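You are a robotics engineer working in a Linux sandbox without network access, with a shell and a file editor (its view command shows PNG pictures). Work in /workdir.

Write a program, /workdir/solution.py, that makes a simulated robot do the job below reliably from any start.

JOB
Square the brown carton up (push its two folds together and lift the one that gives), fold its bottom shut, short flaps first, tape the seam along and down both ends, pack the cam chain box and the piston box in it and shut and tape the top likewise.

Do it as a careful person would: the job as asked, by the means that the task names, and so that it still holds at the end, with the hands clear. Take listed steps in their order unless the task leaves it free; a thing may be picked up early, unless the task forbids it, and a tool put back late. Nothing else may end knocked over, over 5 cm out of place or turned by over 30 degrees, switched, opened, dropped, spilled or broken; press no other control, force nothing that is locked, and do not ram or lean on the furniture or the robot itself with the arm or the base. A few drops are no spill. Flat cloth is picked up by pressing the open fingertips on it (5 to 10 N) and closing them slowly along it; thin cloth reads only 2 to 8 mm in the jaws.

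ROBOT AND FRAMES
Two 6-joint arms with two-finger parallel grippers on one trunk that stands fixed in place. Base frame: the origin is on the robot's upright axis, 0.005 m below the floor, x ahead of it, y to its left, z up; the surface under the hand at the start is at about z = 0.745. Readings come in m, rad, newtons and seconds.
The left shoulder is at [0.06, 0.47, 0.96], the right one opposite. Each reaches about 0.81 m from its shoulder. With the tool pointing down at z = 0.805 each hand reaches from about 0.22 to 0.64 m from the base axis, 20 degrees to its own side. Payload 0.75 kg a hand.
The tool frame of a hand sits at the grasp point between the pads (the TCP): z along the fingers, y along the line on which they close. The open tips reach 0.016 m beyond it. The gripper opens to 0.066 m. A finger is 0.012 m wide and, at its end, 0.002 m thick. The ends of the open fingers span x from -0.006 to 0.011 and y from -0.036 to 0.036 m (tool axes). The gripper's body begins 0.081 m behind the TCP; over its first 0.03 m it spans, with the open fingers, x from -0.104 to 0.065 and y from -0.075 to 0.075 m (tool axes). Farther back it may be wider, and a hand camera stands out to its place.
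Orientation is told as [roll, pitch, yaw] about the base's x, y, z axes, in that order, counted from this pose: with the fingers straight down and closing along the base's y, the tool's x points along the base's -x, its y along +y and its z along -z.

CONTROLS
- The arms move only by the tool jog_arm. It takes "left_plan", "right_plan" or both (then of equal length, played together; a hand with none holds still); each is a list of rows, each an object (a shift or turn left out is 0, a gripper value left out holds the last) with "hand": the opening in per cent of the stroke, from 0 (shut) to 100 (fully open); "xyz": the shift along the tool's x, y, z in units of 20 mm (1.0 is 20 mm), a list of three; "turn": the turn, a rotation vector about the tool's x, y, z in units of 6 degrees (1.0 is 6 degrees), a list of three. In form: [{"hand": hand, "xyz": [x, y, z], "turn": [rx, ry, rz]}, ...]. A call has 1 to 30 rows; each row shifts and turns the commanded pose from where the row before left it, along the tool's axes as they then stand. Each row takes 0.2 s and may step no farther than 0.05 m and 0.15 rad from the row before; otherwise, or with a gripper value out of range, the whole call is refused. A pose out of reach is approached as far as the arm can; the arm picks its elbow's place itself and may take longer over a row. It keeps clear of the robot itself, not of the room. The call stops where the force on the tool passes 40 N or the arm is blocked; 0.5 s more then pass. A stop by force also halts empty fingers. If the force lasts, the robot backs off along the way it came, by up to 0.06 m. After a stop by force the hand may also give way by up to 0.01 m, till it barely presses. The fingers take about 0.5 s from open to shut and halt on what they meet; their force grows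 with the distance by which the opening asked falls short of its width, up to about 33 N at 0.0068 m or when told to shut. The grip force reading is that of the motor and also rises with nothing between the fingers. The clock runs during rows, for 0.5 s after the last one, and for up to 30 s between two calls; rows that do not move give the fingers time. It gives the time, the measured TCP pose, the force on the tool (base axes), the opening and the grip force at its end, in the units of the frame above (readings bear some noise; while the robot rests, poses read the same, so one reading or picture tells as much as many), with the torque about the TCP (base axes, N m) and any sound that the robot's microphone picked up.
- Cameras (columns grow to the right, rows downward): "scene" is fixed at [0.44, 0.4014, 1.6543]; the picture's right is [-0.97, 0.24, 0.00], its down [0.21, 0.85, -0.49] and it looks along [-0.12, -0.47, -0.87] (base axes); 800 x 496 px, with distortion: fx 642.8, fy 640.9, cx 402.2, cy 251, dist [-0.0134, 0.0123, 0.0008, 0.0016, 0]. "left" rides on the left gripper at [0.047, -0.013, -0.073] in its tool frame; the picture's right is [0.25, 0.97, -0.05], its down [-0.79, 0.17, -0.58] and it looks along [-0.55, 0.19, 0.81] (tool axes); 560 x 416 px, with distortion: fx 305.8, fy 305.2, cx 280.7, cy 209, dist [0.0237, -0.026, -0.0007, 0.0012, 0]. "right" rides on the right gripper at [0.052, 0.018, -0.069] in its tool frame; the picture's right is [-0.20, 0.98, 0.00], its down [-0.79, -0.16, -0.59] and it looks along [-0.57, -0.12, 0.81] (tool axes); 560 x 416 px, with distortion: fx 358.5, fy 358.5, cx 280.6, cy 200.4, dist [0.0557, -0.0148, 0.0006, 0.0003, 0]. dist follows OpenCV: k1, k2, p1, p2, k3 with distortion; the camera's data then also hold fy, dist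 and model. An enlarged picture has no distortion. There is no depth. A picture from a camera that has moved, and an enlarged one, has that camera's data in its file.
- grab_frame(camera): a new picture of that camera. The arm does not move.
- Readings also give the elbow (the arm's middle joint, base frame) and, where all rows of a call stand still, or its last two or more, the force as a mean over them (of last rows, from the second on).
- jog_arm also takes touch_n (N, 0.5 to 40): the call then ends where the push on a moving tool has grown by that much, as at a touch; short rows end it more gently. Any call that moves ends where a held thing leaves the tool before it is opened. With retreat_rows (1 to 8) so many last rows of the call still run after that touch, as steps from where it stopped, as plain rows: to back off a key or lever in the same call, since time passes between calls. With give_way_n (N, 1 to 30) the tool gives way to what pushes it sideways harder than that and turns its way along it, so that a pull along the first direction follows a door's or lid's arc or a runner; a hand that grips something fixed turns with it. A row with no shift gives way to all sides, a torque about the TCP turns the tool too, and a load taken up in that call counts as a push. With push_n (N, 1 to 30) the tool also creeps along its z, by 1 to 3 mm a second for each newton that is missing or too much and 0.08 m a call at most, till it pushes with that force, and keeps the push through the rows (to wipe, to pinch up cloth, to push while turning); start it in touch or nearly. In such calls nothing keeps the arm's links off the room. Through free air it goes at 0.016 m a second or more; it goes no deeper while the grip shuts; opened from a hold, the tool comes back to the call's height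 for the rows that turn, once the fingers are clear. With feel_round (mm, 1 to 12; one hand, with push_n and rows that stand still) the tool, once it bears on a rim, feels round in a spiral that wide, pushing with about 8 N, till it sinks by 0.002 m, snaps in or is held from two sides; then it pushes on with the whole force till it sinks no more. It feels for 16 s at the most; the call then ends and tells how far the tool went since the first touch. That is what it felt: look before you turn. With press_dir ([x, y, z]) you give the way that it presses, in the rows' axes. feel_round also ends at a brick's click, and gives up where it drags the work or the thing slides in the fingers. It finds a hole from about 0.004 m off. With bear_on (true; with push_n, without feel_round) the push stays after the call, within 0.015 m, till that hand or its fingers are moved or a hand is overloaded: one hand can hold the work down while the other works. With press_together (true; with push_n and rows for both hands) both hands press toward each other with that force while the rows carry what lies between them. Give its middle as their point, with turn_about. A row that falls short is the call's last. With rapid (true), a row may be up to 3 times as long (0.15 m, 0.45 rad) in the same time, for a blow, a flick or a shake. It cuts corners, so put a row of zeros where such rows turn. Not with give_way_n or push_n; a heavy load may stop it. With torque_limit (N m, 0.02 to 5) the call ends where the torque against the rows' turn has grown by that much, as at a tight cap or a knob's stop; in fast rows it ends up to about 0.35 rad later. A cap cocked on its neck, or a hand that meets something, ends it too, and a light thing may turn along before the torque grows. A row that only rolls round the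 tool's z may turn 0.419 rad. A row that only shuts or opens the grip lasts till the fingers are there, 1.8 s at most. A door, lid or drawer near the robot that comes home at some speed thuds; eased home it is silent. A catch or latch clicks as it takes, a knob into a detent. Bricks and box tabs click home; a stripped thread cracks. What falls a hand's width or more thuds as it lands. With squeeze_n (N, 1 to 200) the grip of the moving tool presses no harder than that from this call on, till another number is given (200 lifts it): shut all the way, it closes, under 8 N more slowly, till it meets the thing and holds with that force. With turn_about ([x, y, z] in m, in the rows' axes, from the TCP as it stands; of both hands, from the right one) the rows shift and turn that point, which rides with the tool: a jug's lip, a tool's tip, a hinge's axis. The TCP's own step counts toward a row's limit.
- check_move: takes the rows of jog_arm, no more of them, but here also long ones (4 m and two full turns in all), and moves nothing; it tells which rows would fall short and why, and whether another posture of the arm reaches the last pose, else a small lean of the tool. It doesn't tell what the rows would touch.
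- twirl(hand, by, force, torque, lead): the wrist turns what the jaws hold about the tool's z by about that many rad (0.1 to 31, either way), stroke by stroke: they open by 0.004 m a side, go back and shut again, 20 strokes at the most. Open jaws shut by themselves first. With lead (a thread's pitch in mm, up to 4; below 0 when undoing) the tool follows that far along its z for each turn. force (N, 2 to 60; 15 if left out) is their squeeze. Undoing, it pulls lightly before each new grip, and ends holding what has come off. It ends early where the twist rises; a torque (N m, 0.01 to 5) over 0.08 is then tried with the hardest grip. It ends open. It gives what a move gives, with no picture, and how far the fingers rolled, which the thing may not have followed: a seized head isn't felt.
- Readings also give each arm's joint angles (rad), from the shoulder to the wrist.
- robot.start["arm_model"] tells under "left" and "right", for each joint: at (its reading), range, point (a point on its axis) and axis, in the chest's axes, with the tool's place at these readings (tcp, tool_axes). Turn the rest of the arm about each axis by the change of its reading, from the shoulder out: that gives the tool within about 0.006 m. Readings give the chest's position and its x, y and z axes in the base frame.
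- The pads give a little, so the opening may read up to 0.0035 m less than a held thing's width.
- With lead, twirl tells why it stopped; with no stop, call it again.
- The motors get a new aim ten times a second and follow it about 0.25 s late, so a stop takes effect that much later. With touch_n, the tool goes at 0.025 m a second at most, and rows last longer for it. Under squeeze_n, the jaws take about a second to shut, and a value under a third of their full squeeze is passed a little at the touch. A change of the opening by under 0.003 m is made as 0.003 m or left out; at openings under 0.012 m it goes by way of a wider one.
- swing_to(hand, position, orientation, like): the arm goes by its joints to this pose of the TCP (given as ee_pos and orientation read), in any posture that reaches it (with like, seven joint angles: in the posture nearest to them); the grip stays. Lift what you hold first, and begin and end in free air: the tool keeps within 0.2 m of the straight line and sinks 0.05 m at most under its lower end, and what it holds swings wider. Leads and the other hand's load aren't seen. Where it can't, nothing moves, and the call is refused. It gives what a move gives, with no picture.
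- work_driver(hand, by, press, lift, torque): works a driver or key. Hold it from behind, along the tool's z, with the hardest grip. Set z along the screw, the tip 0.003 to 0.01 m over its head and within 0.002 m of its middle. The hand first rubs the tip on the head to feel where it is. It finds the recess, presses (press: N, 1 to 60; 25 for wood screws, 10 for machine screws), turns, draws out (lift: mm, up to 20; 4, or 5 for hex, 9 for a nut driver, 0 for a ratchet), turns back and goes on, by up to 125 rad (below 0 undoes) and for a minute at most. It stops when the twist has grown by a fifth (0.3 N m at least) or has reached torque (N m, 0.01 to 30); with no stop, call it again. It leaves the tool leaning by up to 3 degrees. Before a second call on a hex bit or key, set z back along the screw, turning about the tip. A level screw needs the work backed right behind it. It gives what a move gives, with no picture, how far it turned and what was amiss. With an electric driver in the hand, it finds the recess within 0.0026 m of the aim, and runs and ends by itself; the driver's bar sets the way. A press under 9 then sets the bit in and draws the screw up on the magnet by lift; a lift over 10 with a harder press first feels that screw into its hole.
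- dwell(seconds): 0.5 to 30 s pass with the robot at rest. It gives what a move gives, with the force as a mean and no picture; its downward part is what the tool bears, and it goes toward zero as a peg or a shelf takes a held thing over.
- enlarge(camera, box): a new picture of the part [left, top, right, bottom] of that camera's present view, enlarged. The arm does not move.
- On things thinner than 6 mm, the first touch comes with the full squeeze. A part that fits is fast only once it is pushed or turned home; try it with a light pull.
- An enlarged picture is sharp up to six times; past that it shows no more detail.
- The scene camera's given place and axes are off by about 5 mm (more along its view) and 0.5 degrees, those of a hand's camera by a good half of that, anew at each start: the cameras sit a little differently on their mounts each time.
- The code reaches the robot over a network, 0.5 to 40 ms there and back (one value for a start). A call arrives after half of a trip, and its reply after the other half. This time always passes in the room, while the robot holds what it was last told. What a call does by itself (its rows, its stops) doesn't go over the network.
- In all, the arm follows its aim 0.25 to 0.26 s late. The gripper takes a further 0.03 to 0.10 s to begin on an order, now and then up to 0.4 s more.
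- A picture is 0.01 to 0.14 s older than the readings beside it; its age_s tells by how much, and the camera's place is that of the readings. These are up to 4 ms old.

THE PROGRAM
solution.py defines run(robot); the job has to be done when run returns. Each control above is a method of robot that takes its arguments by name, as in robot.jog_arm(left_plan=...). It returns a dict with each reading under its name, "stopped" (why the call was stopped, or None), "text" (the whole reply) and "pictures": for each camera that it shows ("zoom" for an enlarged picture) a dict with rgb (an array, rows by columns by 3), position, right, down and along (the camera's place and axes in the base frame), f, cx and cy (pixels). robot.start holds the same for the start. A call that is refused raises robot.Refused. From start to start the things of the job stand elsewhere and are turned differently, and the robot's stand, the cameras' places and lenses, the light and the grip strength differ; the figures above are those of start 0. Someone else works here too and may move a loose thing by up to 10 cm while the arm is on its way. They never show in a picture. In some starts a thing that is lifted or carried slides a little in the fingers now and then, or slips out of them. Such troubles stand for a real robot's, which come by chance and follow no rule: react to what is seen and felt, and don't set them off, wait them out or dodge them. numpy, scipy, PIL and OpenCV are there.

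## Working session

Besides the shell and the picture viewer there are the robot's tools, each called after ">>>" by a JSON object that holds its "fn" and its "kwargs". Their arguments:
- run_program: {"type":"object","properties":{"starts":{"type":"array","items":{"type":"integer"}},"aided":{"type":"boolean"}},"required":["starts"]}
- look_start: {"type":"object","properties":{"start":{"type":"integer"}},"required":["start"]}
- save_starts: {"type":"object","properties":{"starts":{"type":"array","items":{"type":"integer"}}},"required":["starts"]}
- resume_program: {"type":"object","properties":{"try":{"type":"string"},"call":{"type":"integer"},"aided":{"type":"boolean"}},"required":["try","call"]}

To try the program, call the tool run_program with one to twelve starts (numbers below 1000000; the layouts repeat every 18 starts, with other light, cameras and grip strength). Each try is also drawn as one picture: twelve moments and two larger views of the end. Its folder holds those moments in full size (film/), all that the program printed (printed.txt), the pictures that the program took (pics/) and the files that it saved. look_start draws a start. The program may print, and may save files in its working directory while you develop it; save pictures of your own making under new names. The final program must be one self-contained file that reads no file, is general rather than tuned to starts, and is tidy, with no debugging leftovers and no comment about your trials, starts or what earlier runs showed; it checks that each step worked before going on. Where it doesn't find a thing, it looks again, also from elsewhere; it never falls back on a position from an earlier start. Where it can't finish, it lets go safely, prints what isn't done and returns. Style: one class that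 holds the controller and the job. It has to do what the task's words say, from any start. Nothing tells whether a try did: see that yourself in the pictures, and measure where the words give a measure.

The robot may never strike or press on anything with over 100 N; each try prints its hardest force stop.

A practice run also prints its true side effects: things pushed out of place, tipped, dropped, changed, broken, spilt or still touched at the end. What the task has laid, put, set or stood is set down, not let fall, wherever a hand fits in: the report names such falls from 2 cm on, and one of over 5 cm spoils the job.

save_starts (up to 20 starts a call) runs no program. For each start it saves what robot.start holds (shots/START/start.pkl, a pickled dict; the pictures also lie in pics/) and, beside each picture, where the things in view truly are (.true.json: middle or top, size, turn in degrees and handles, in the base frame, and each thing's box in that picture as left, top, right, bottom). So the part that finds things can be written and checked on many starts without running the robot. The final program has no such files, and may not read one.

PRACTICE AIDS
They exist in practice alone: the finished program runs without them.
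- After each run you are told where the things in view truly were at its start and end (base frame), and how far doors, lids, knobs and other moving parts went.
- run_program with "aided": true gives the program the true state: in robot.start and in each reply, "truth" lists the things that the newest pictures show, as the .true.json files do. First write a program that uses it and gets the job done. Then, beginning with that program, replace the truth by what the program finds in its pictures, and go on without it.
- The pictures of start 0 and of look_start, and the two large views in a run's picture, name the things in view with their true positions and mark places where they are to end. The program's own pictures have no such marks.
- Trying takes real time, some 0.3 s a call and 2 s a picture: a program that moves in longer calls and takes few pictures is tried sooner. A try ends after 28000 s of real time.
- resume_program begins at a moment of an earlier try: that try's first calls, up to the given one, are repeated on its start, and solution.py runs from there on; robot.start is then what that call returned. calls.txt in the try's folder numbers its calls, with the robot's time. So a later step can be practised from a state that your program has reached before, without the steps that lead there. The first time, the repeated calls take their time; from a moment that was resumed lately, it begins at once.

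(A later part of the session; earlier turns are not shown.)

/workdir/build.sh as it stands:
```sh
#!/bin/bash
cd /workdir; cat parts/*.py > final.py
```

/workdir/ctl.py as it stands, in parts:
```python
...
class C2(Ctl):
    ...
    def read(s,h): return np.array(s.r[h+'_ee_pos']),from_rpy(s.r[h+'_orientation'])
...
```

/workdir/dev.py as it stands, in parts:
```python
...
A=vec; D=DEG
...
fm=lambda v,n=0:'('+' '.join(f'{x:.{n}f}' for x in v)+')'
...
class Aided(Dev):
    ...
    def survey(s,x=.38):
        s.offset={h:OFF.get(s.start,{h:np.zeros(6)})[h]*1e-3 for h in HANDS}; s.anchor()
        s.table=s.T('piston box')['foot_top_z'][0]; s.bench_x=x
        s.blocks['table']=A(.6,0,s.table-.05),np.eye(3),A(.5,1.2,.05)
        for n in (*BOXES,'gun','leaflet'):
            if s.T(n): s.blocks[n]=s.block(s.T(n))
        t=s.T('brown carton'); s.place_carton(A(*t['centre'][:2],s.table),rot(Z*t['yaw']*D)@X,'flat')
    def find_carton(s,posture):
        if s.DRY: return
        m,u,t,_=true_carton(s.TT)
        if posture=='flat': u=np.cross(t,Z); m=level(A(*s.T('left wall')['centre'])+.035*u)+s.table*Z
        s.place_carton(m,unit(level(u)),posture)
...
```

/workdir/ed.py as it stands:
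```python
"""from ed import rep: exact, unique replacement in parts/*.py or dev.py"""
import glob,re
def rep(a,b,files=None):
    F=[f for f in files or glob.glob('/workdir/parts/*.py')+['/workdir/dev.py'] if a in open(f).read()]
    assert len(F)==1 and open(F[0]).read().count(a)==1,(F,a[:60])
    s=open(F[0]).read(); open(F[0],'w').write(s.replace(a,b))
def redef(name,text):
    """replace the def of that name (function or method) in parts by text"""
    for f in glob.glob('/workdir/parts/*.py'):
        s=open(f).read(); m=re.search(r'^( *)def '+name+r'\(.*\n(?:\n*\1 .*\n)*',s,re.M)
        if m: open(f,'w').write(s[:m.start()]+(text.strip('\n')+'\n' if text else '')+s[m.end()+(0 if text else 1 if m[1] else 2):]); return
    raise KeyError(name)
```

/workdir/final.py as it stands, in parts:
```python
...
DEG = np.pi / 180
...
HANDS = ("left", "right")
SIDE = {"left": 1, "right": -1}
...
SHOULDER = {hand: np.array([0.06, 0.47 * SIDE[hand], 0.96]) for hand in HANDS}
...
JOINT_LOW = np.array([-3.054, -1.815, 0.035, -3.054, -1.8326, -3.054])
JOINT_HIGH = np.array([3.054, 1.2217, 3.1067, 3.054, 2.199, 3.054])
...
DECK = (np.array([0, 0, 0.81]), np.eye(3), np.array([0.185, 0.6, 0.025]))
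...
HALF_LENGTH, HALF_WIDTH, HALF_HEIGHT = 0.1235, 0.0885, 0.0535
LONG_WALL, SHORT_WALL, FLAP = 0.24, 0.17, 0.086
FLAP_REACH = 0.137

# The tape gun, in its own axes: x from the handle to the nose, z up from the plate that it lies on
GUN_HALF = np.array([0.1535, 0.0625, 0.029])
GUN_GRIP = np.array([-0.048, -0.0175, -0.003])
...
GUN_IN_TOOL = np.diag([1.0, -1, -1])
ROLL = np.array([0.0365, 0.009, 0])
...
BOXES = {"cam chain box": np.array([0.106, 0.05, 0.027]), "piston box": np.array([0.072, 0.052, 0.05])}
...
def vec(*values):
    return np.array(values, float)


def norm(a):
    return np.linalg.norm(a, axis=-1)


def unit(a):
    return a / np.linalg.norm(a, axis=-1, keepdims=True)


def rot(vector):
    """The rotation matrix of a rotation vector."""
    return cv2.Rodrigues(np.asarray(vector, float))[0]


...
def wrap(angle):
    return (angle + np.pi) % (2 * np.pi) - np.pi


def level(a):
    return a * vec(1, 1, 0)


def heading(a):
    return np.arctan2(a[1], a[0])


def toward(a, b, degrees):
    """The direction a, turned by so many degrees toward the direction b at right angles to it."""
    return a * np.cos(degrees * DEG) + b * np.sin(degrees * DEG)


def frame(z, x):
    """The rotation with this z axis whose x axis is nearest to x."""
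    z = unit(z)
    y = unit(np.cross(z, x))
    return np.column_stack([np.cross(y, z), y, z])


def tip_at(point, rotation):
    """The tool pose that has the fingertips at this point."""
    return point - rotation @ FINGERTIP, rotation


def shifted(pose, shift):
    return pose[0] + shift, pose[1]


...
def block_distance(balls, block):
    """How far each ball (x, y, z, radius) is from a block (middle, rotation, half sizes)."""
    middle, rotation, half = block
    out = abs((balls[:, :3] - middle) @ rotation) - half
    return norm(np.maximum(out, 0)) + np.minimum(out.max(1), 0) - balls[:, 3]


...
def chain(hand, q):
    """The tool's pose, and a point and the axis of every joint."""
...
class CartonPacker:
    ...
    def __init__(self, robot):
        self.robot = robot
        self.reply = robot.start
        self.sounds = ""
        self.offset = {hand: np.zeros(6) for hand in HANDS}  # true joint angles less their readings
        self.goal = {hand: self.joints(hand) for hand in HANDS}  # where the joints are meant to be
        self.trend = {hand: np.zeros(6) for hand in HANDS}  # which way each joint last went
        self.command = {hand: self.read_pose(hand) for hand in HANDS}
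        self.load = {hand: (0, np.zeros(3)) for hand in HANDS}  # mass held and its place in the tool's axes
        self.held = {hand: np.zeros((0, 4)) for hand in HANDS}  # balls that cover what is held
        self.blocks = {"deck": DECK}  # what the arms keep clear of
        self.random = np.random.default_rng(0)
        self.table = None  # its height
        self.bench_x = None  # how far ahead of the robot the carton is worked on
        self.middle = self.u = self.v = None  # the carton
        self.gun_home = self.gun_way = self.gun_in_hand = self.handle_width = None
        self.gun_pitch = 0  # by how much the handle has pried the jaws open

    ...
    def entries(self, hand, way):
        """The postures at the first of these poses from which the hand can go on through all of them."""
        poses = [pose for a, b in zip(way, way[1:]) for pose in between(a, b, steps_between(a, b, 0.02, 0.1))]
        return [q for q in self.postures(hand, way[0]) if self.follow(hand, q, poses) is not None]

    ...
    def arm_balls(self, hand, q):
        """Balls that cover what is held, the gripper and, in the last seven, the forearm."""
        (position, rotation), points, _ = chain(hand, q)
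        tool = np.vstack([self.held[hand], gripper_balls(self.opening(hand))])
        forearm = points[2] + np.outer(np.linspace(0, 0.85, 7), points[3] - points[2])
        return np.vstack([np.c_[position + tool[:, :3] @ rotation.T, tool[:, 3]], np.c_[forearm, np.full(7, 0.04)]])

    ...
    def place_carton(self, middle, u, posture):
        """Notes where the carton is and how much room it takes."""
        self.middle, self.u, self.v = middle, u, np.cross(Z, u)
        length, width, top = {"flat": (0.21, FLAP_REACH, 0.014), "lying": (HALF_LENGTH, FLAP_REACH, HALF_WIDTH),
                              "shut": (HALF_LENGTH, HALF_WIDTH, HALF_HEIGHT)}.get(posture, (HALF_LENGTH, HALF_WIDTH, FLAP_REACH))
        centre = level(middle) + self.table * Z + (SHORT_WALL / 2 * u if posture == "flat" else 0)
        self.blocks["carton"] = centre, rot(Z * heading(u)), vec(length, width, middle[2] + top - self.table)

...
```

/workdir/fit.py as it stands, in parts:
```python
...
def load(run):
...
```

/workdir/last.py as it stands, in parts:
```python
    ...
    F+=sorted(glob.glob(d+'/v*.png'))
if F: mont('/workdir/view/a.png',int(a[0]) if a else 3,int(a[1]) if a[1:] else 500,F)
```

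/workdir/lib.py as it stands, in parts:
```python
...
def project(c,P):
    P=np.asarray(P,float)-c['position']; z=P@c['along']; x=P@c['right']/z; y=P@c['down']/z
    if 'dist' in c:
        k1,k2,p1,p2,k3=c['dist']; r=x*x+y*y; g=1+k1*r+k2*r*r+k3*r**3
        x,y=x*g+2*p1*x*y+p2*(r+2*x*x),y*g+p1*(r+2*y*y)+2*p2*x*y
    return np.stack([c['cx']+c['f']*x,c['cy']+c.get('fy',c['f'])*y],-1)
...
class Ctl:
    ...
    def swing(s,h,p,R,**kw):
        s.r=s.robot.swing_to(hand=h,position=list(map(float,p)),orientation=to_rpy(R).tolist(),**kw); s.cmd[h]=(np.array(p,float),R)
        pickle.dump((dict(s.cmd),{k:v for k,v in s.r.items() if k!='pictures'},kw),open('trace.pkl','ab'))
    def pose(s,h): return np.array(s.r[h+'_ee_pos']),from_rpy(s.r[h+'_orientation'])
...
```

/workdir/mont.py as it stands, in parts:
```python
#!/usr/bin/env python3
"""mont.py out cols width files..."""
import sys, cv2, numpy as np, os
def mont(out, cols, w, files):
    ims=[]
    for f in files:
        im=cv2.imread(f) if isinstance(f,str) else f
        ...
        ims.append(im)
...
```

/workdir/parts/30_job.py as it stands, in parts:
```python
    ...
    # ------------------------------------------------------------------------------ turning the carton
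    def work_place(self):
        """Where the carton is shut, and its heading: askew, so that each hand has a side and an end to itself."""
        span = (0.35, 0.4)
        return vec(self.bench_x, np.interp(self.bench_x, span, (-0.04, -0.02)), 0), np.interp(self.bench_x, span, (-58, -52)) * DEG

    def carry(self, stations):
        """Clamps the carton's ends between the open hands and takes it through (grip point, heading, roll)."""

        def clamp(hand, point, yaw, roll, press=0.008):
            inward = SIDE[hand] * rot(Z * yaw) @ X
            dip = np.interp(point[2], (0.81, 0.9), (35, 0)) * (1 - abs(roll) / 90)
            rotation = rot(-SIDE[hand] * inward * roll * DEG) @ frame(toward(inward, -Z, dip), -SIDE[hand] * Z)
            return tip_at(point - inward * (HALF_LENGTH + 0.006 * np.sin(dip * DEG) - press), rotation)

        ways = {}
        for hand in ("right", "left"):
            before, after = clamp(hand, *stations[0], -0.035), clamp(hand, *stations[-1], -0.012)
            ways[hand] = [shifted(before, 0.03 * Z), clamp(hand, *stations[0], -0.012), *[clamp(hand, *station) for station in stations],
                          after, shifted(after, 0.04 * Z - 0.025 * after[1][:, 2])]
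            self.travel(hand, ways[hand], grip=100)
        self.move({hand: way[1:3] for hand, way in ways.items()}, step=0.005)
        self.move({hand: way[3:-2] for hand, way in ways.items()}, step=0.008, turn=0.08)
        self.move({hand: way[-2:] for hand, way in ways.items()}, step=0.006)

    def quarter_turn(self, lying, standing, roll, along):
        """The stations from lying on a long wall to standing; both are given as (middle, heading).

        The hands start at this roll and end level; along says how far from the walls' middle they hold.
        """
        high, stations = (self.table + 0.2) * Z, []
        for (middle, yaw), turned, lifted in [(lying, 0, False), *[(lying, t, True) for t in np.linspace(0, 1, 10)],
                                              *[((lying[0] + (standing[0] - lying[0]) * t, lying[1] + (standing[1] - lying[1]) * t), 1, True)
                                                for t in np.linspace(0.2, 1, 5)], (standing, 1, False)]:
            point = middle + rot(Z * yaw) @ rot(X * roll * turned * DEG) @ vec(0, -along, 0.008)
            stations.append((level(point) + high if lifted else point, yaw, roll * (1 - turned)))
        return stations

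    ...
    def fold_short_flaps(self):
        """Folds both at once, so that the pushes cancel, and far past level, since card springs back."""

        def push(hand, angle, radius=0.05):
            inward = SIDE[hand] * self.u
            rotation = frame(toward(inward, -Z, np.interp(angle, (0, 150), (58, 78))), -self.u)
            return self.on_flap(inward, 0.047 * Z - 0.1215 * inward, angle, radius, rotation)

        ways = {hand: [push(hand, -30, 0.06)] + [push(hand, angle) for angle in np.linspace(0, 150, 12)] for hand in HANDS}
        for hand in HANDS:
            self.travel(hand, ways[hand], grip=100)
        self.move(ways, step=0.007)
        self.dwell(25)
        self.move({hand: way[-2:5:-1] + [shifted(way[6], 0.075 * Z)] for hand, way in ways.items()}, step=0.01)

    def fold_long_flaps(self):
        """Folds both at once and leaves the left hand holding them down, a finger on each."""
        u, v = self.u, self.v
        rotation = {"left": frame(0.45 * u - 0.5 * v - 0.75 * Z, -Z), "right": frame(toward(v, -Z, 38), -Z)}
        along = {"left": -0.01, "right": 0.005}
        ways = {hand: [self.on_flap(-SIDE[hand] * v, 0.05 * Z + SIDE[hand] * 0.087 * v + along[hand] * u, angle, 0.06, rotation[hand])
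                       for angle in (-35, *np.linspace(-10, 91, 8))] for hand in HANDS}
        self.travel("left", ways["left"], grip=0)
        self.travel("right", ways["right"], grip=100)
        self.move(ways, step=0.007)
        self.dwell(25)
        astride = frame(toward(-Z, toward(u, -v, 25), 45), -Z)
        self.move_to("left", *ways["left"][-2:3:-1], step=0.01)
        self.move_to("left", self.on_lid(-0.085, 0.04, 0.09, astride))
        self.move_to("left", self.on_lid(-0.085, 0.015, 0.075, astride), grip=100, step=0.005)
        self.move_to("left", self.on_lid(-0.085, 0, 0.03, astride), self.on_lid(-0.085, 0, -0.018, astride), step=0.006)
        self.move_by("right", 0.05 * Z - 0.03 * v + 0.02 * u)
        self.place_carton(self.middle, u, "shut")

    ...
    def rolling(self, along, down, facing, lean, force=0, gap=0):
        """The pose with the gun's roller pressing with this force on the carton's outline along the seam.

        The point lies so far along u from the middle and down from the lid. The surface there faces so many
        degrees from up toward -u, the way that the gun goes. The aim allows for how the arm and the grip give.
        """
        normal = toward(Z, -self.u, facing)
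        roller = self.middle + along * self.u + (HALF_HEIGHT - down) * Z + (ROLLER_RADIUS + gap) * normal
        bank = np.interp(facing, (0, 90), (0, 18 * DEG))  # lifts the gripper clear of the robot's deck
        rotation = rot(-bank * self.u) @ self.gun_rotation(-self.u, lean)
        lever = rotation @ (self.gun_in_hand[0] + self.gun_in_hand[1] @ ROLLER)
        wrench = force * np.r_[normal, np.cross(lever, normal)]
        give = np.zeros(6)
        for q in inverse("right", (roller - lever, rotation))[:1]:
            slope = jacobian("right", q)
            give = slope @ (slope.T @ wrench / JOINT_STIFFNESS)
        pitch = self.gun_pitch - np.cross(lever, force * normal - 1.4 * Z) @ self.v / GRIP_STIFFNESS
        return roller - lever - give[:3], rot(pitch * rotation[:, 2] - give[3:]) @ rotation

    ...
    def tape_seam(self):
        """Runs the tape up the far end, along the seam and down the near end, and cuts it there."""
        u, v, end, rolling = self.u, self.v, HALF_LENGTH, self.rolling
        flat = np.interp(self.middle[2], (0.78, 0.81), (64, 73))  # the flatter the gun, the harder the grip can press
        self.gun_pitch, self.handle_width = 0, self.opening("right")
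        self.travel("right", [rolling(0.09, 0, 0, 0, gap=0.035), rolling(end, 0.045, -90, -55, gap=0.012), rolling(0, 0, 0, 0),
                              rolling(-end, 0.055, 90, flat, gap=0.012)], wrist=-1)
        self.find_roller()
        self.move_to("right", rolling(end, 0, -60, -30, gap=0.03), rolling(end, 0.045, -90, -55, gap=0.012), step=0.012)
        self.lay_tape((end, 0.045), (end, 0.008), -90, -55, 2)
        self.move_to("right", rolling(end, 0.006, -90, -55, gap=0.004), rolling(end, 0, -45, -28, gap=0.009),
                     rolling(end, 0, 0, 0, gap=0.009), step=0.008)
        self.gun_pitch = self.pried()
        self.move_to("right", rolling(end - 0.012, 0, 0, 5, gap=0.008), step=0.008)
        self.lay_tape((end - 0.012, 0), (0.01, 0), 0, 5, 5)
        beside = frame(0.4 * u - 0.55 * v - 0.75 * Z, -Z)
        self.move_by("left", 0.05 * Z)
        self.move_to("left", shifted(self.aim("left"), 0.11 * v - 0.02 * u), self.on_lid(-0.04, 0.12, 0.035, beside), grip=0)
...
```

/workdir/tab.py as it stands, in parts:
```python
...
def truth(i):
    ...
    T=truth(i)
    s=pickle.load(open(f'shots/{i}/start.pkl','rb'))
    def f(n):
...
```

```bash
cd /workdir && cat > feas.py <<'E'
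"""kinematic margins of the steps at a work pose"""
from dev import *
from tab import truth
S=pickle.load(open('/workdir/shots/0/start.pkl','rb'))
def slab(t):
    c=A(*t['centre']); R=rot(Z*t['yaw']*D); n=R[:,1]*np.sign(R[0,1]); L,W,H=t['size']; up=unit(n*W/2+H*Z)
    return c-n*W/4,np.c_[np.cross(n,Z),up,np.cross(np.cross(n,Z),up)],A(L/2,np.hypot(W/2,H)/2,.002)
class Rb: start=S
class F(CartonPacker):
    def __init__(s,z0,place):
        super().__init__(Rb); s.table=z0; s.place=place; s.op={h:.066 for h in HANDS}; s.bench_x=min(place[0],.4); s.rec=[]; s.sounds='rip'
    def work_place(s): return A(*s.place[:2],0),s.place[2]*D
    def opening(s,h): return s.op[h]
    def joints(s,h): return s.goal[h] if hasattr(s,'goal') else super().joints(h)
    def grip(s,h,p,squeeze=0): s.op[h]=p*.00066
    def dwell(s,t): pass
    def find_roller(s): pass
    def play(s,paths,grip=None):
        s.sounds='rip'
        for h,P in paths.items():
            if grip is not None: s.grip(h,grip)
            s.goal[h]=P[-1]; s.rec+=[(h,q,s.arm_balls(h,q)) for q in P[::-3]]
    def move(s,ways,step=0,turn=0,grip=None): super().move(ways,.02,.1,grip)
    def travel(s,h,way,grip=None,wrist=0):
        o=[q for q in s.entries(h,way) if q[4]*wrist>=0]
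        if not o: raise RuntimeError(h)
        s.play({h:[min(o,key=lambda q:abs(q[3:]).sum())]},grip)
    def test(s,name,*a,extra=()):
        s.rec=[]
        try: getattr(s,name)(*a)
        except RuntimeError as e: return f'{name[:9]} X{str(e)[:1]}'
        reach=max(norm(chain(h,q)[1][3]-SHOULDER[h]) for h,q,_ in s.rec); jm=min(min((q-JOINT_LOW)[[0,1,3,4,5]].min(),(JOINT_HIGH-q).min()) for h,q,_ in s.rec)/D
        B=np.vstack([b for *_,b in s.rec]); d=block_distance(B,DECK).min()*1e3; q5=min(abs(q[4]) for h,q,_ in s.rec)/D
        o=f' r{reach*1e3:.0f}'*int(reach>.585)+f' j{jm:.0f}'*int(jm<9)+f' d{d:.0f}'*int(d<10)+f' s{q5:.0f}'*int(q5<10)
        for k,b in extra:
            g=block_distance(B,b).min()*1e3; o+=f' L{k}:{g:.0f}'*int(g<15)
        return o and name[:9]+o
LF=[(i,slab([t for n,t in truth(i).items() if 'leaflet' in n][0])) for i in range(18) if any('leaflet' in n for n in truth(i))]
def check(place,z0=.735):
    s=F(z0,place); m,yaw=s.work_place(); u=rot(Z*yaw)@X; o=[]
    T=lambda *a:o.append(s.test(*a,extra=LF))
    for posture,h in (('bottom up',FLAP_REACH),('top up',HALF_HEIGHT)):
        o.append(posture[0].upper()+':')
        s.place_carton(A(s.bench_x+.015,-.01,z0+HALF_WIDTH),-Y,'lying'); T('stand_up',posture)
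        s.place_carton(m+(z0+h)*Z,u,posture)
        if posture=='top up':
            s.pick_box=lambda n,l:BOXES[n]/2
            T('pack','cam chain box',20); T('pack','piston box',-16)
        T('fold_short_flaps'); T('fold_long_flaps')
        s.gun_in_hand=-GUN_IN_TOOL@GUN_GRIP,GUN_IN_TOOL; s.op['right']=.022
        s.held['right']=np.array([[*GUN_IN_TOOL@(p-GUN_GRIP),r] for p,r in [*[(ROLL+rot(Z*a)@A(.05,0,z),.004) for a in np.arange(0,6.3,.4) for z in (-.026,.026)],(GUN_GRIP-.09*X,.022)]])
        T('tape_seam'); s.held['right']=np.zeros((0,4))
        if posture=='bottom up': T('lay_down')
    print(place,' '.join(filter(None,o)))
E
python3 - <<'E'
from feas import *
for i,(c,R,h) in LF:
    f=c-R[:,1]*h[1]; a,b=f+R[:,0]*h[0],f-R[:,0]*h[0]
    if min(a[0],b[0])<.68: print(i,fm(a[:2]*1e3),fm(b[:2]*1e3),end='; ')
print()
for mx in (.35,.39,.43):
  for my,hd in ((-.07,-60),(-.05,-52),(-.07,-52),(-.02,-45),(-.05,-45),(.0,-37),(.03,-30)): check((mx,my,hd))
E
```

```text
0 (484 -357) (687 10); 2 (608 -337) (564 81); 5 (670 -304) (706 115); 7 (530 -544) (727 -173); 10 (535 -304) (594 112); 12 (639 -186) (726 224); 
(0.35, -0.07, -60) B: stand_up L0:-35 tape_seam Xa lay_down L0:-23 T: stand_up L0:-17 pack r587 pack r590 tape_seam r596 j6 d3 L0:-19
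(0.35, -0.05, -52) B: stand_up d5 L0:-41 L10:-16 tape_seam L0:-18 lay_down d2 L0:-41 L10:1 T: stand_up d-0 L0:-25 L10:-12 tape_seam d3 L0:-21 L10:-5
(0.35, -0.07, -52) B: stand_up d5 L0:-34 L10:-4 tape_seam r587 L0:-22 lay_down d2 L0:-34 L10:2 T: stand_up d-0 L0:-32 L10:-15 pack r593 pack r587 fold_shor L0:12 tape_seam d3 L0:-16 L10:-4
(0.35, -0.02, -45) B: stand_up r592 j2 d-9 L0:-40 L2:13 L10:-41 tape_seam L0:-18 L10:-11 lay_down j8 d-12 L0:-42 L10:-34 T: stand_up j7 d-22 L0:-22 L10:-30 fold_long s8 tape_seam d3 s8 L0:-28 L2:15 L10:-22
(0.35, -0.05, -45) B: stand_up j5 d-9 L0:-36 L10:-40 tape_seam L0:-22 L10:-10 lay_down d-12 L0:-31 L10:-36 T: stand_up d-22 L0:-30 L10:-32 fold_shor L0:10 L10:15 fold_long s7 tape_seam d3 s7 L0:-27 L10:-21
(0.35, 0.0, -37) B: stand_up Xr fold_shor Xr fold_long s6 tape_seam L0:-25 L2:3 L10:-10 lay_down Xr T: stand_up Xr fold_shor r602 j8 L10:-0 fold_long s1 tape_seam Xa
(0.35, 0.03, -30) B: stand_up Xr fold_shor Xr fold_long s3 tape_seam L0:-26 L2:-16 L10:-17 lay_down Xr T: stand_up Xr fold_shor Xr fold_long s6 tape_seam Xa
(0.39, -0.07, -60) B: stand_up L0:-41 L10:-13 fold_long Xl tape_seam Xa lay_down L0:-36 L10:7 T: stand_up L0:-41 L10:-11 pack r604 pack Xl fold_shor L0:-3 fold_long r589 tape_seam Xa
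(0.39, -0.05, -52) B: stand_up j5 L0:-40 L2:11 L10:-42 tape_seam r603 j8 L0:-15 L10:-6 lay_down L0:-39 L10:-30 T: stand_up L0:-42 L2:9 L10:-36 pack r593 pack r591 fold_shor L0:-12 L10:0 tape_seam r587 d3 L0:-19 L2:9 L10:-7
(0.39, -0.07, -52) B: stand_up j6 L0:-39 L2:13 L10:-28 fold_shor L0:8 tape_seam Xa lay_down L0:-41 L10:-21 T: stand_up L0:-34 L2:11 L10:-30 pack Xl pack Xl fold_shor L0:-21 L10:-2 tape_seam r600 j4 d3 L0:-22 L2:11 L10:-7
(0.39, -0.02, -45) B: stand_up Xr fold_shor Xr tape_seam L0:-28 L2:6 L10:-9 lay_down Xr T: stand_up Xr fold_shor r592 L0:-10 L10:-18 tape_seam d4 L0:-31 L2:-23 L10:-19
(0.39, -0.05, -45) B: stand_up Xr fold_shor r601 L0:5 L10:8 fold_long s7 tape_seam L0:-22 L2:9 L10:-9 lay_down Xr T: stand_up Xr pack r598 pack r589 fold_shor L0:-23 L10:-22 tape_seam d4 L0:-31 L2:-20 L10:-11
(0.39, 0.0, -37) B: stand_up Xr fold_shor Xr fold_long s3 tape_seam L0:-22 L2:-17 L10:-20 lay_down Xr T: stand_up Xr fold_shor Xr fold_long s4 tape_seam d4 s4 L0:-30 L2:-20 L5:11 L10:-30 L12:-2
(0.39, 0.03, -30) B: stand_up Xr fold_shor Xr fold_long s6 tape_seam L0:-20 L2:-15 L10:-31 L12:-16 lay_down Xr T: stand_up Xr fold_shor Xr fold_long Xa tape_seam j9 d5 L0:-42 L2:-33 L5:-8 L10:-33 L12:-24
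(0.43, -0.07, -60) B: stand_up j8 L0:-41 L2:14 L10:-27 fold_shor L0:-6 fold_long Xl tape_seam Xr lay_down L0:-33 L10:-30 T: stand_up L0:-39 L2:8 L10:-29 pack Xl pack Xl fold_shor L0:-31 L10:0 fold_long Xl tape_seam Xr
(0.43, -0.05, -52) B: stand_up Xr fold_shor Xr fold_long r595 tape_seam Xa lay_down Xr T: stand_up Xr pack Xl pack Xl fold_shor r585 L0:-32 L10:-29 tape_seam Xa
(0.43, -0.07, -52) B: stand_up Xr fold_shor r599 L0:-16 L10:-4 fold_long Xl tape_seam Xa lay_down Xr T: stand_up Xr pack Xl pack Xl fold_shor L0:-25 L10:-30 fold_long r587 tape_seam Xa
(0.43, -0.02, -45) B: stand_up Xr fold_shor Xr fold_long s7 tape_seam r594 j8 L0:-31 L2:-17 L10:-17 lay_down Xr T: stand_up Xr pack r593 pack r588 fold_shor Xr fold_long s7 tape_seam d4 L0:-31 L2:-20 L5:2 L7:-3 L10:-24 L12:1
(0.43, -0.05, -45) B: stand_up Xr fold_shor Xr fold_long s4 tape_seam Xa lay_down Xr T: stand_up Xr pack Xl pack Xl fold_shor Xr fold_long s8 tape_seam r595 j6 d4 L0:-32 L2:-17 L5:7 L7:-16 L10:-20
(0.43, 0.0, -37) B: stand_up Xr fold_shor Xr fold_long s5 tape_seam L0:-34 L2:-15 L5:2 L10:-32 L12:-11 lay_down Xr T: stand_up Xr fold_shor Xr fold_long s5 tape_seam d4 s9 L0:-42 L2:-30 L5:-21 L7:-5 L10:-33 L12:-8
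(0.43, 0.03, -30) B: stand_up Xr fold_shor Xr fold_long s7 tape_seam L0:-38 L2:-22 L5:-15 L10:-34 L12:-11 lay_down Xr T: stand_up Xr fold_shor Xr fold_long Xa tape_seam Xr
```

```bash
cd /workdir
grep -n "def ortho" -A12 lib.py; python3 - <<'E'
from feas import *
import lib
from mont import mont
ims=[]
for i in range(18):
    S=pickle.load(open(f'shots/{i}/start.pkl','rb')); T=truth(i); z=T['piston box']['foot_top_z'][0] if 'piston box' in T else .74
    gx,gy=np.meshgrid(np.arange(.9,.1,-.004),np.arange(.7,-.8,-.004),indexing='ij'); P=np.dstack([gx,gy,np.full_like(gx,z)])
    c=S['pictures']['scene']; uv=lib.project(c,P).astype(np.float32); im=cv2.remap(c['rgb'][...,::-1],uv,None,cv2.INTER_LINEAR)
    px=lambda p:(int((.7-p[1])/.004),int((.9-p[0])/.004))
    for pl,col in (((.385,-.045,-51),(0,255,0)),):
        R=rot(Z*pl[2]*D); cv2.polylines(im,[np.array([px(A(*pl[:2],0)+R@A(a*.1235,b*.0885,0)) for a,b in ((1,1),(1,-1),(-1,-1),(-1,1))])],True,col)
    cv2.putText(im,str(i),(3,15),0,.6,(0,255,255),2); ims.append(im)
mont('view/a.png',4,375,ims)
E
```

```text
143:def ortho(c,o,u,v,w,h,res,grid=None):
144-    """Picture of the plane through o (centre) with image right=u, up=v."""
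145-    nx,ny=int(w/res),int(h/res); a,b=np.meshgrid((np.arange(nx)-nx/2)*res,(ny/2-np.arange(ny))*res)
146-    m=project(c,np.array(o)+a[...,None]*u+b[...,None]*v).astype(np.float32)
147-    im=cv2.remap(np.ascontiguousarray(c['rgb'][...,::-1]),m[...,0],m[...,1],cv2.INTER_CUBIC)
148-    if grid:
149-        for i in range(-100,100):
150-            for j in range(-100,100):
151-                x,y=int(nx/2+i*grid/res),int(ny/2-j*grid/res)
152-                if 0<=x<nx and 0<=y<ny: cv2.circle(im,(x,y),2 if i%5==0 and j%5==0 else 0,(255,255,0) if i or j else (0,0,255),-1)
153-    return im
154-def quiet():
155-    import sys
```

View /workdir/view/a.png

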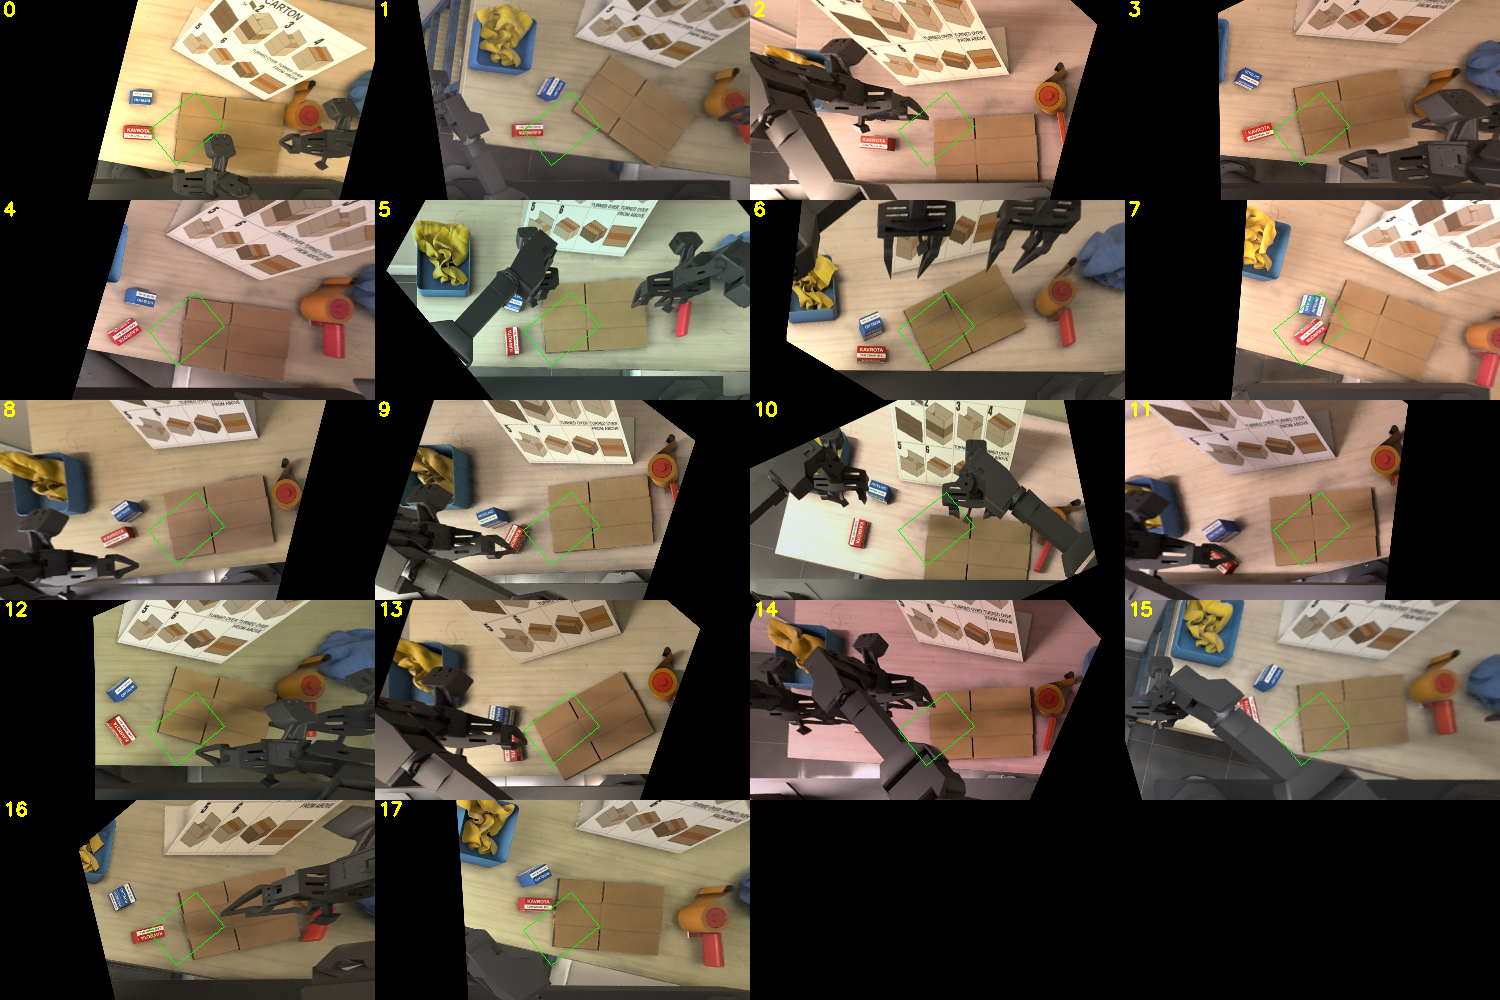

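```bash
cd /workdir && python3 - <<'E'
from ed import *
redef('work_place','''
    def work_place(self):
        """Where the carton is shut, and its heading: askew, so that each hand has a side and an end to itself."""
        span = (0.34, 0.4)
        return vec(self.bench_x, np.interp(self.bench_x, span, (-0.05, -0.028)), 0), np.interp(self.bench_x, span, (-53, -48)) * DEG

    def turn_place(self):
        return vec(self.bench_x + 0.015, 0, 0), -90 * DEG

    def clamp_and_move(self, clamp, stations, grip):
        """Takes the carton's ends between the hands, goes through the stations and lets go."""
        ways = {}
        for hand in ("right", "left"):
            before, after = clamp(hand, stations[0], -0.035), clamp(hand, stations[-1], -0.012)
            ways[hand] = [shifted(before, 0.03 * Z), clamp(hand, stations[0], -0.012), *[clamp(hand, station, 0.008) for station in stations],
                          after, shifted(after, 0.04 * Z - 0.025 * after[1][:, 2])]
            self.travel(hand, ways[hand], grip=grip)
        self.move({hand: way[1:3] for hand, way in ways.items()}, step=0.005)
        self.move({hand: way[3:-2] for hand, way in ways.items()}, step=0.008, turn=0.08)
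        self.move({hand: way[-2:] for hand, way in ways.items()}, step=0.006)

    def shift_carton(self, place, yaw):
        """Lifts the carton just clear of the table between the fingertips and sets it at this place and heading."""

        def clamp(hand, station, press):
            share, lift = station
            axes = rot(Z * (heading(self.u) + share * wrap(yaw - heading(self.u))))
            inward, middle = SIDE[hand] * axes[:, 0], self.middle + share * level(place - self.middle)
            rotation = frame(toward(toward(inward, axes[:, 1], 25 if hand == "right" else 10), -Z, 40), -Z)
            return tip_at(middle + (0.03 + lift) * Z - inward * (HALF_LENGTH + 0.004 - press), rotation)

        self.clamp_and_move(clamp, [(0, 0), *[(share, 0.01) for share in np.linspace(0, 1, 7)], (1, 0)], grip=0)
        self.place_carton(level(place) + self.middle[2] * Z, rot(Z * yaw) @ X, self.posture)
''')
redef('carry','''
    def quarter_turn(self, posture):
        """Rolls the carton about its length between the open hands: what faced the robot comes to face up."""
        rolls = (0, 90) if posture == "lying" else (-90, 0)  # the hands are level when the carton stands
        toward_flaps = {"bottom up": 0, "lying": 0.01, "top up": 0.025}[posture]
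        held = rot(-X * (rolls[0] + 90) * DEG).T @ vec(0, -toward_flaps, 0.008)
        axes, end = rot(Z * heading(self.u)), self.turn_place()[0] + (self.table + MIDDLE_HEIGHT[posture]) * Z

        def clamp(hand, station, press):
            share, lifted = station
            point = self.middle + share * (end - self.middle) + axes @ rot(-X * share * 90 * DEG) @ held
            point = level(point) + (self.table + 0.2) * Z if lifted else point
            inward, roll = SIDE[hand] * self.u, np.interp(share, (0, 1), rolls)
            dip = np.interp(point[2], (0.81, 0.9), (35, 0)) * (1 - abs(roll) / 90)
            rotation = rot(-self.u * roll * DEG) @ frame(toward(inward, -Z, dip), -SIDE[hand] * Z)
            return tip_at(point - inward * (HALF_LENGTH + 0.006 * np.sin(dip * DEG) - press), rotation)

        self.clamp_and_move(clamp, [(0, False), *[(share, True) for share in np.linspace(0, 1, 10)], (1, False)], grip=100)
        self.place_carton(end, self.u, posture)
''')
for n in ('quarter_turn','stand_up','lay_down'): redef(n,'')
rep("FLAP_REACH = 0.137\n",'''FLAP_REACH = 0.137
MIDDLE_HEIGHT = {"flat": 0, "lying": HALF_WIDTH, "bottom up": FLAP_REACH, "top up": HALF_HEIGHT}
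''')
rep("self.middle, self.u, self.v = middle, u, np.cross(Z, u)","self.middle, self.u, self.v, self.posture = middle, u, np.cross(Z, u), posture")
rep("self.middle = self.u = self.v = None","self.middle = self.u = self.v = self.posture = None")
rep("T('stand_up',posture)","T('quarter_turn',posture); T('shift_carton',m,yaw)",['feas.py'])
rep("T('lay_down')","T('shift_carton',*s.turn_place()); T('quarter_turn','lying')",['feas.py'])
E
grep -n "rolls\|held =" parts/30_job.py | head; ./build.sh; python3 - <<'E'
from feas import *
for p in ((.34,-.05,-53),(.34,-.03,-50),(.33,-.03,-50),(.37,-.039,-50.5),(.40,-.028,-48),(.40,-.015,-46)): check(p)
E
```

```text
Traceback (most recent call last):
  File "<stdin>", line 2, in <module>
  File "/workdir/feas.py", line 44, in check
    s.place_carton(A(s.bench_x+.015,-.01,z0+HALF_WIDTH),-Y,'lying'); T('quarter_turn',posture); T('shift_carton',m,yaw)
                                                                     ~^^^^^^^^^^^^^^^^^^^^^^^^
  File "/workdir/feas.py", line 41, in <lambda>
    T=lambda *a:o.append(s.test(*a,extra=LF))
                         ~~~~~~^^^^^^^^^^^^^
  File "/workdir/feas.py", line 30, in test
    try: getattr(s,name)(*a)
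         ~~~~~~~~~~~~~~~^^^^
TypeError: CartonPacker.quarter_turn() missing 3 required positional arguments: 'standing', 'roll', and 'along'
```

```bash
cd /workdir && python3 - <<'E'
from ed import *
redef('quarter_turn','''
    def quarter_turn(self, posture):
        """Rolls the carton about its length between the open hands: what faced the robot comes to face up."""
        rolls = (0, 90) if posture == "lying" else (-90, 0)  # the hands are level when the carton stands
        held = {"bottom up": vec(0, 0, 0.008), "lying": vec(0, -0.008, -0.01), "top up": vec(0, -0.025, 0.008)}[posture]
        axes, end = rot(Z * heading(self.u)), self.turn_place()[0] + (self.table + MIDDLE_HEIGHT[posture]) * Z

        def clamp(hand, station, press):
            share, lifted = station
            point = self.middle + share * (end - self.middle) + axes @ rot(-X * share * 90 * DEG) @ held
            point = level(point) + (self.table + 0.2) * Z if lifted else point
            inward, roll = SIDE[hand] * self.u, np.interp(share, (0, 1), rolls)
            dip = np.interp(point[2], (0.81, 0.9), (35, 0)) * (1 - abs(roll) / 90)
            rotation = rot(-self.u * roll * DEG) @ frame(toward(inward, -Z, dip), -SIDE[hand] * Z)
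            return tip_at(point - inward * (HALF_LENGTH + 0.006 * np.sin(dip * DEG) - press), rotation)

        self.clamp_and_move(clamp, [(0, False), *[(share, True) for share in np.linspace(0, 1, 10)], (1, False)], grip=100)
        self.place_carton(end, self.u, posture)
''')
redef('place_carton','''
    def place_carton(self, middle, u, posture=None):
        """Notes where the carton is and how much room it takes."""
        self.middle, self.u, self.v, self.posture = middle, u, np.cross(Z, u), posture or self.posture
        standing = HALF_LENGTH, HALF_WIDTH, HALF_HEIGHT if self.posture in self.shut else FLAP_REACH
        length, width, top = {"flat": (0.21, FLAP_REACH, 0.014), "lying": (HALF_LENGTH, FLAP_REACH, HALF_WIDTH)}.get(self.posture, standing)
        centre = level(middle) + self.table * Z + (SHORT_WALL / 2 * u if self.posture == "flat" else 0)
        self.blocks["carton"] = centre, rot(Z * heading(u)), vec(length, width, middle[2] + top - self.table)
''')
rep('''        self.place_carton(self.middle, u, "shut")''','''        self.shut.add(self.posture)
        self.place_carton(self.middle, u)''')
rep("self.posture = None  # the carton\n","self.posture = None  # the carton\n        self.shut = set()  # the postures in which it shows a shut side\n")
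rep("def find_carton(s,posture):\n        if s.DRY: return","def find_carton(s,posture=None):\n        posture=posture or s.posture; s.place_carton(s.middle,s.u,posture)\n        if s.DRY: return")
E
./build.sh; python3 - <<'E'
from feas import *
for p in ((.34,-.05,-53),(.34,-.03,-50),(.33,-.03,-50),(.37,-.039,-50.5),(.40,-.028,-48),(.40,-.015,-46)): check(p)
E
```

```text
(0.34, -0.05, -53) B: shift_car Xl tape_seam j7 L0:-15 shift_car Xl quarter_t j3 d-44 L0:-41 L10:-30 T: shift_car d-13 tape_seam d3 L0:-24 L10:2
(0.34, -0.03, -50) B: shift_car Xl tape_seam r588 j5 L0:-13 shift_car Xl quarter_t Xr T: shift_car d-13 tape_seam d3 L0:-22 L10:-7
(0.33, -0.03, -50) B: shift_car Xl tape_seam r589 j5 L0:-5 shift_car Xl quarter_t j2 d-43 L0:-40 L10:-34 T: quarter_t d7 shift_car d-13 tape_seam d3 L0:-20 L10:2
(0.37, -0.039, -50.5) B: shift_car Xl tape_seam j7 L0:-21 L10:-4 shift_car Xl quarter_t Xr T: shift_car d-1 fold_shor L0:7 tape_seam d3 L0:-22 L10:-12
(0.4, -0.028, -48) B: quarter_t L0:11 shift_car Xl fold_shor Xr tape_seam j7 L0:-29 L2:10 L10:-9 shift_car Xl quarter_t Xr T: shift_car L10:7 fold_shor L0:-17 L10:-19 tape_seam d4 L0:-33 L2:-16 L10:-14
(0.4, -0.015, -46) B: quarter_t L0:11 shift_car Xl fold_shor Xr tape_seam j6 L0:-29 L2:1 L10:-10 shift_car Xl quarter_t Xr T: shift_car L10:4 fold_shor r598 L0:-14 L10:-24 tape_seam d4 L0:-32 L2:-20 L10:-21
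```

```bash
cd /workdir && python3 - <<'E'
from ed import *
rep('25 if hand == "right" else 10','-25 * SIDE[hand]')
rep('''            rotation = frame(toward(inward, -Z, np.interp(angle, (0, 150), (58, 78))), -self.u)
''','''            rotation = frame(toward(inward, -Z, np.interp(angle, (0, 150), (62, 78))), -self.u)
''')
s=open('parts/30_job.py').read().replace('-90, -55','-90, FAR').replace('0.045, -90','0.04, -90').replace('(end, 0.045)','(end, 0.04)'); open('parts/30_job.py','w').write(s)
E
./build.sh; python3 - <<'E'
from feas import *
for final.FAR in (-50,-40,-30):
  for p in ((.34,-.05,-53),(.33,-.05,-53),(.39,-.02,-47)): check(p)
E
```

```text
(0.34, -0.05, -53) B: tape_seam j7 L0:11 T: tape_seam d3 L0:-24 L10:8
(0.33, -0.05, -53) B: tape_seam r586 j7 T: quarter_t d7 tape_seam d3 L0:-16
(0.39, -0.02, -47) B: fold_shor Xa tape_seam j6 L0:-15 L10:-6 T: shift_car L10:15 fold_shor L0:1 L10:-6 tape_seam d4 L0:-30 L2:-6 L10:-12
(0.34, -0.05, -53) B: tape_seam j7 T: tape_seam d3 L0:7
(0.33, -0.05, -53) B: tape_seam r586 j7 T: quarter_t d7 tape_seam d3
(0.39, -0.02, -47) B: fold_shor Xa tape_seam j6 L0:-0 L10:-6 T: shift_car L10:15 fold_shor L0:1 L10:-6 tape_seam d4 L0:-24 L2:3 L10:-23
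(0.34, -0.05, -53) B: tape_seam j7 T: tape_seam d3
(0.33, -0.05, -53) B: tape_seam r586 j7 T: quarter_t d7 tape_seam d3
(0.39, -0.02, -47) B: fold_shor Xa tape_seam j6 L0:14 L10:-1 T: shift_car L10:15 fold_shor L0:1 L10:-6 tape_seam d4 L0:-6 L2:14 L10:-6
```

```bash
cd /workdir && python3 - <<'E'
from ed import *
rep("bank = np.interp(facing, (0, 90), (0, 18 * DEG))  # lifts the gripper clear of the robot's deck",
    "bank = 0.22 * max(facing, 0) * DEG if self.posture == \"top up\" else 0  # lifts the gripper clear of the deck")
rep('''        flat = np.interp(self.middle[2], (0.78, 0.81), (64, 73))  # the flatter the gun, the harder the grip can press
''','''        # On the ends the gun lies as flat as the room allows: the grip can then press it hardest.
        far, near = np.interp(self.bench_x, BENCH_X, (-40, -52)), np.interp(self.middle[2], (0.78, 0.82), (63, 75))
''')
s=open('parts/30_job.py').read().replace('FAR','far').replace('90, flat','90, near').replace("        span = (0.34, 0.4)\n","").replace(", span,",", BENCH_X,").replace("(-0.05, -0.028)","(-0.05, -0.03)").replace("(-53, -48)","(-53, -48.5)"); open('parts/30_job.py','w').write(s)
rep("MIDDLE_HEIGHT =","BENCH_X = 0.34, 0.395  # how far ahead of the robot it is shut, at least and at most\nMIDDLE_HEIGHT =")
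rep('''            rotation = frame(toward(inward, -Z, np.interp(angle, (0, 150), (62, 78))), -self.u)
''','''            rotation = frame(toward(inward, -Z, np.interp(angle, (0, 150), (60, 78))), -self.u)
''')
rep("shifted(way[6], 0.075 * Z)","shifted(way[6], 0.06 * Z - 0.03 * self.v)")
E
./build.sh; python3 - <<'E'
from feas import *
for z in (.73,.75):
  for p in ((.34,-.05,-53),(.3675,-.04,-50.75),(.395,-.03,-48.5)): check(p,z)
E
```

```text
(0.34, -0.05, -53) B: T: tape_seam d7 L0:5
(0.3675, -0.04, -50.75) B: tape_seam L0:5 L10:7 T: fold_shor L0:11 tape_seam d8 L0:-20 L10:-7
(0.395, -0.03, -48.5) B: quarter_t L0:13 fold_shor r596 tape_seam L0:-17 L10:-6 T: shift_car L10:11 fold_shor L0:-11 L10:-12 tape_seam d8 L0:-31 L2:-5 L10:-17
(0.34, -0.05, -53) B: T: tape_seam L0:12
(0.3675, -0.04, -50.75) B: tape_seam L0:12 L10:14 T: tape_seam L0:-21 L10:-5
(0.395, -0.03, -48.5) B: fold_shor r602 tape_seam r588 L0:-18 L10:-6 T: pack r586 fold_shor L0:-4 L10:-5 tape_seam L0:-31 L2:-2 L10:-10
```

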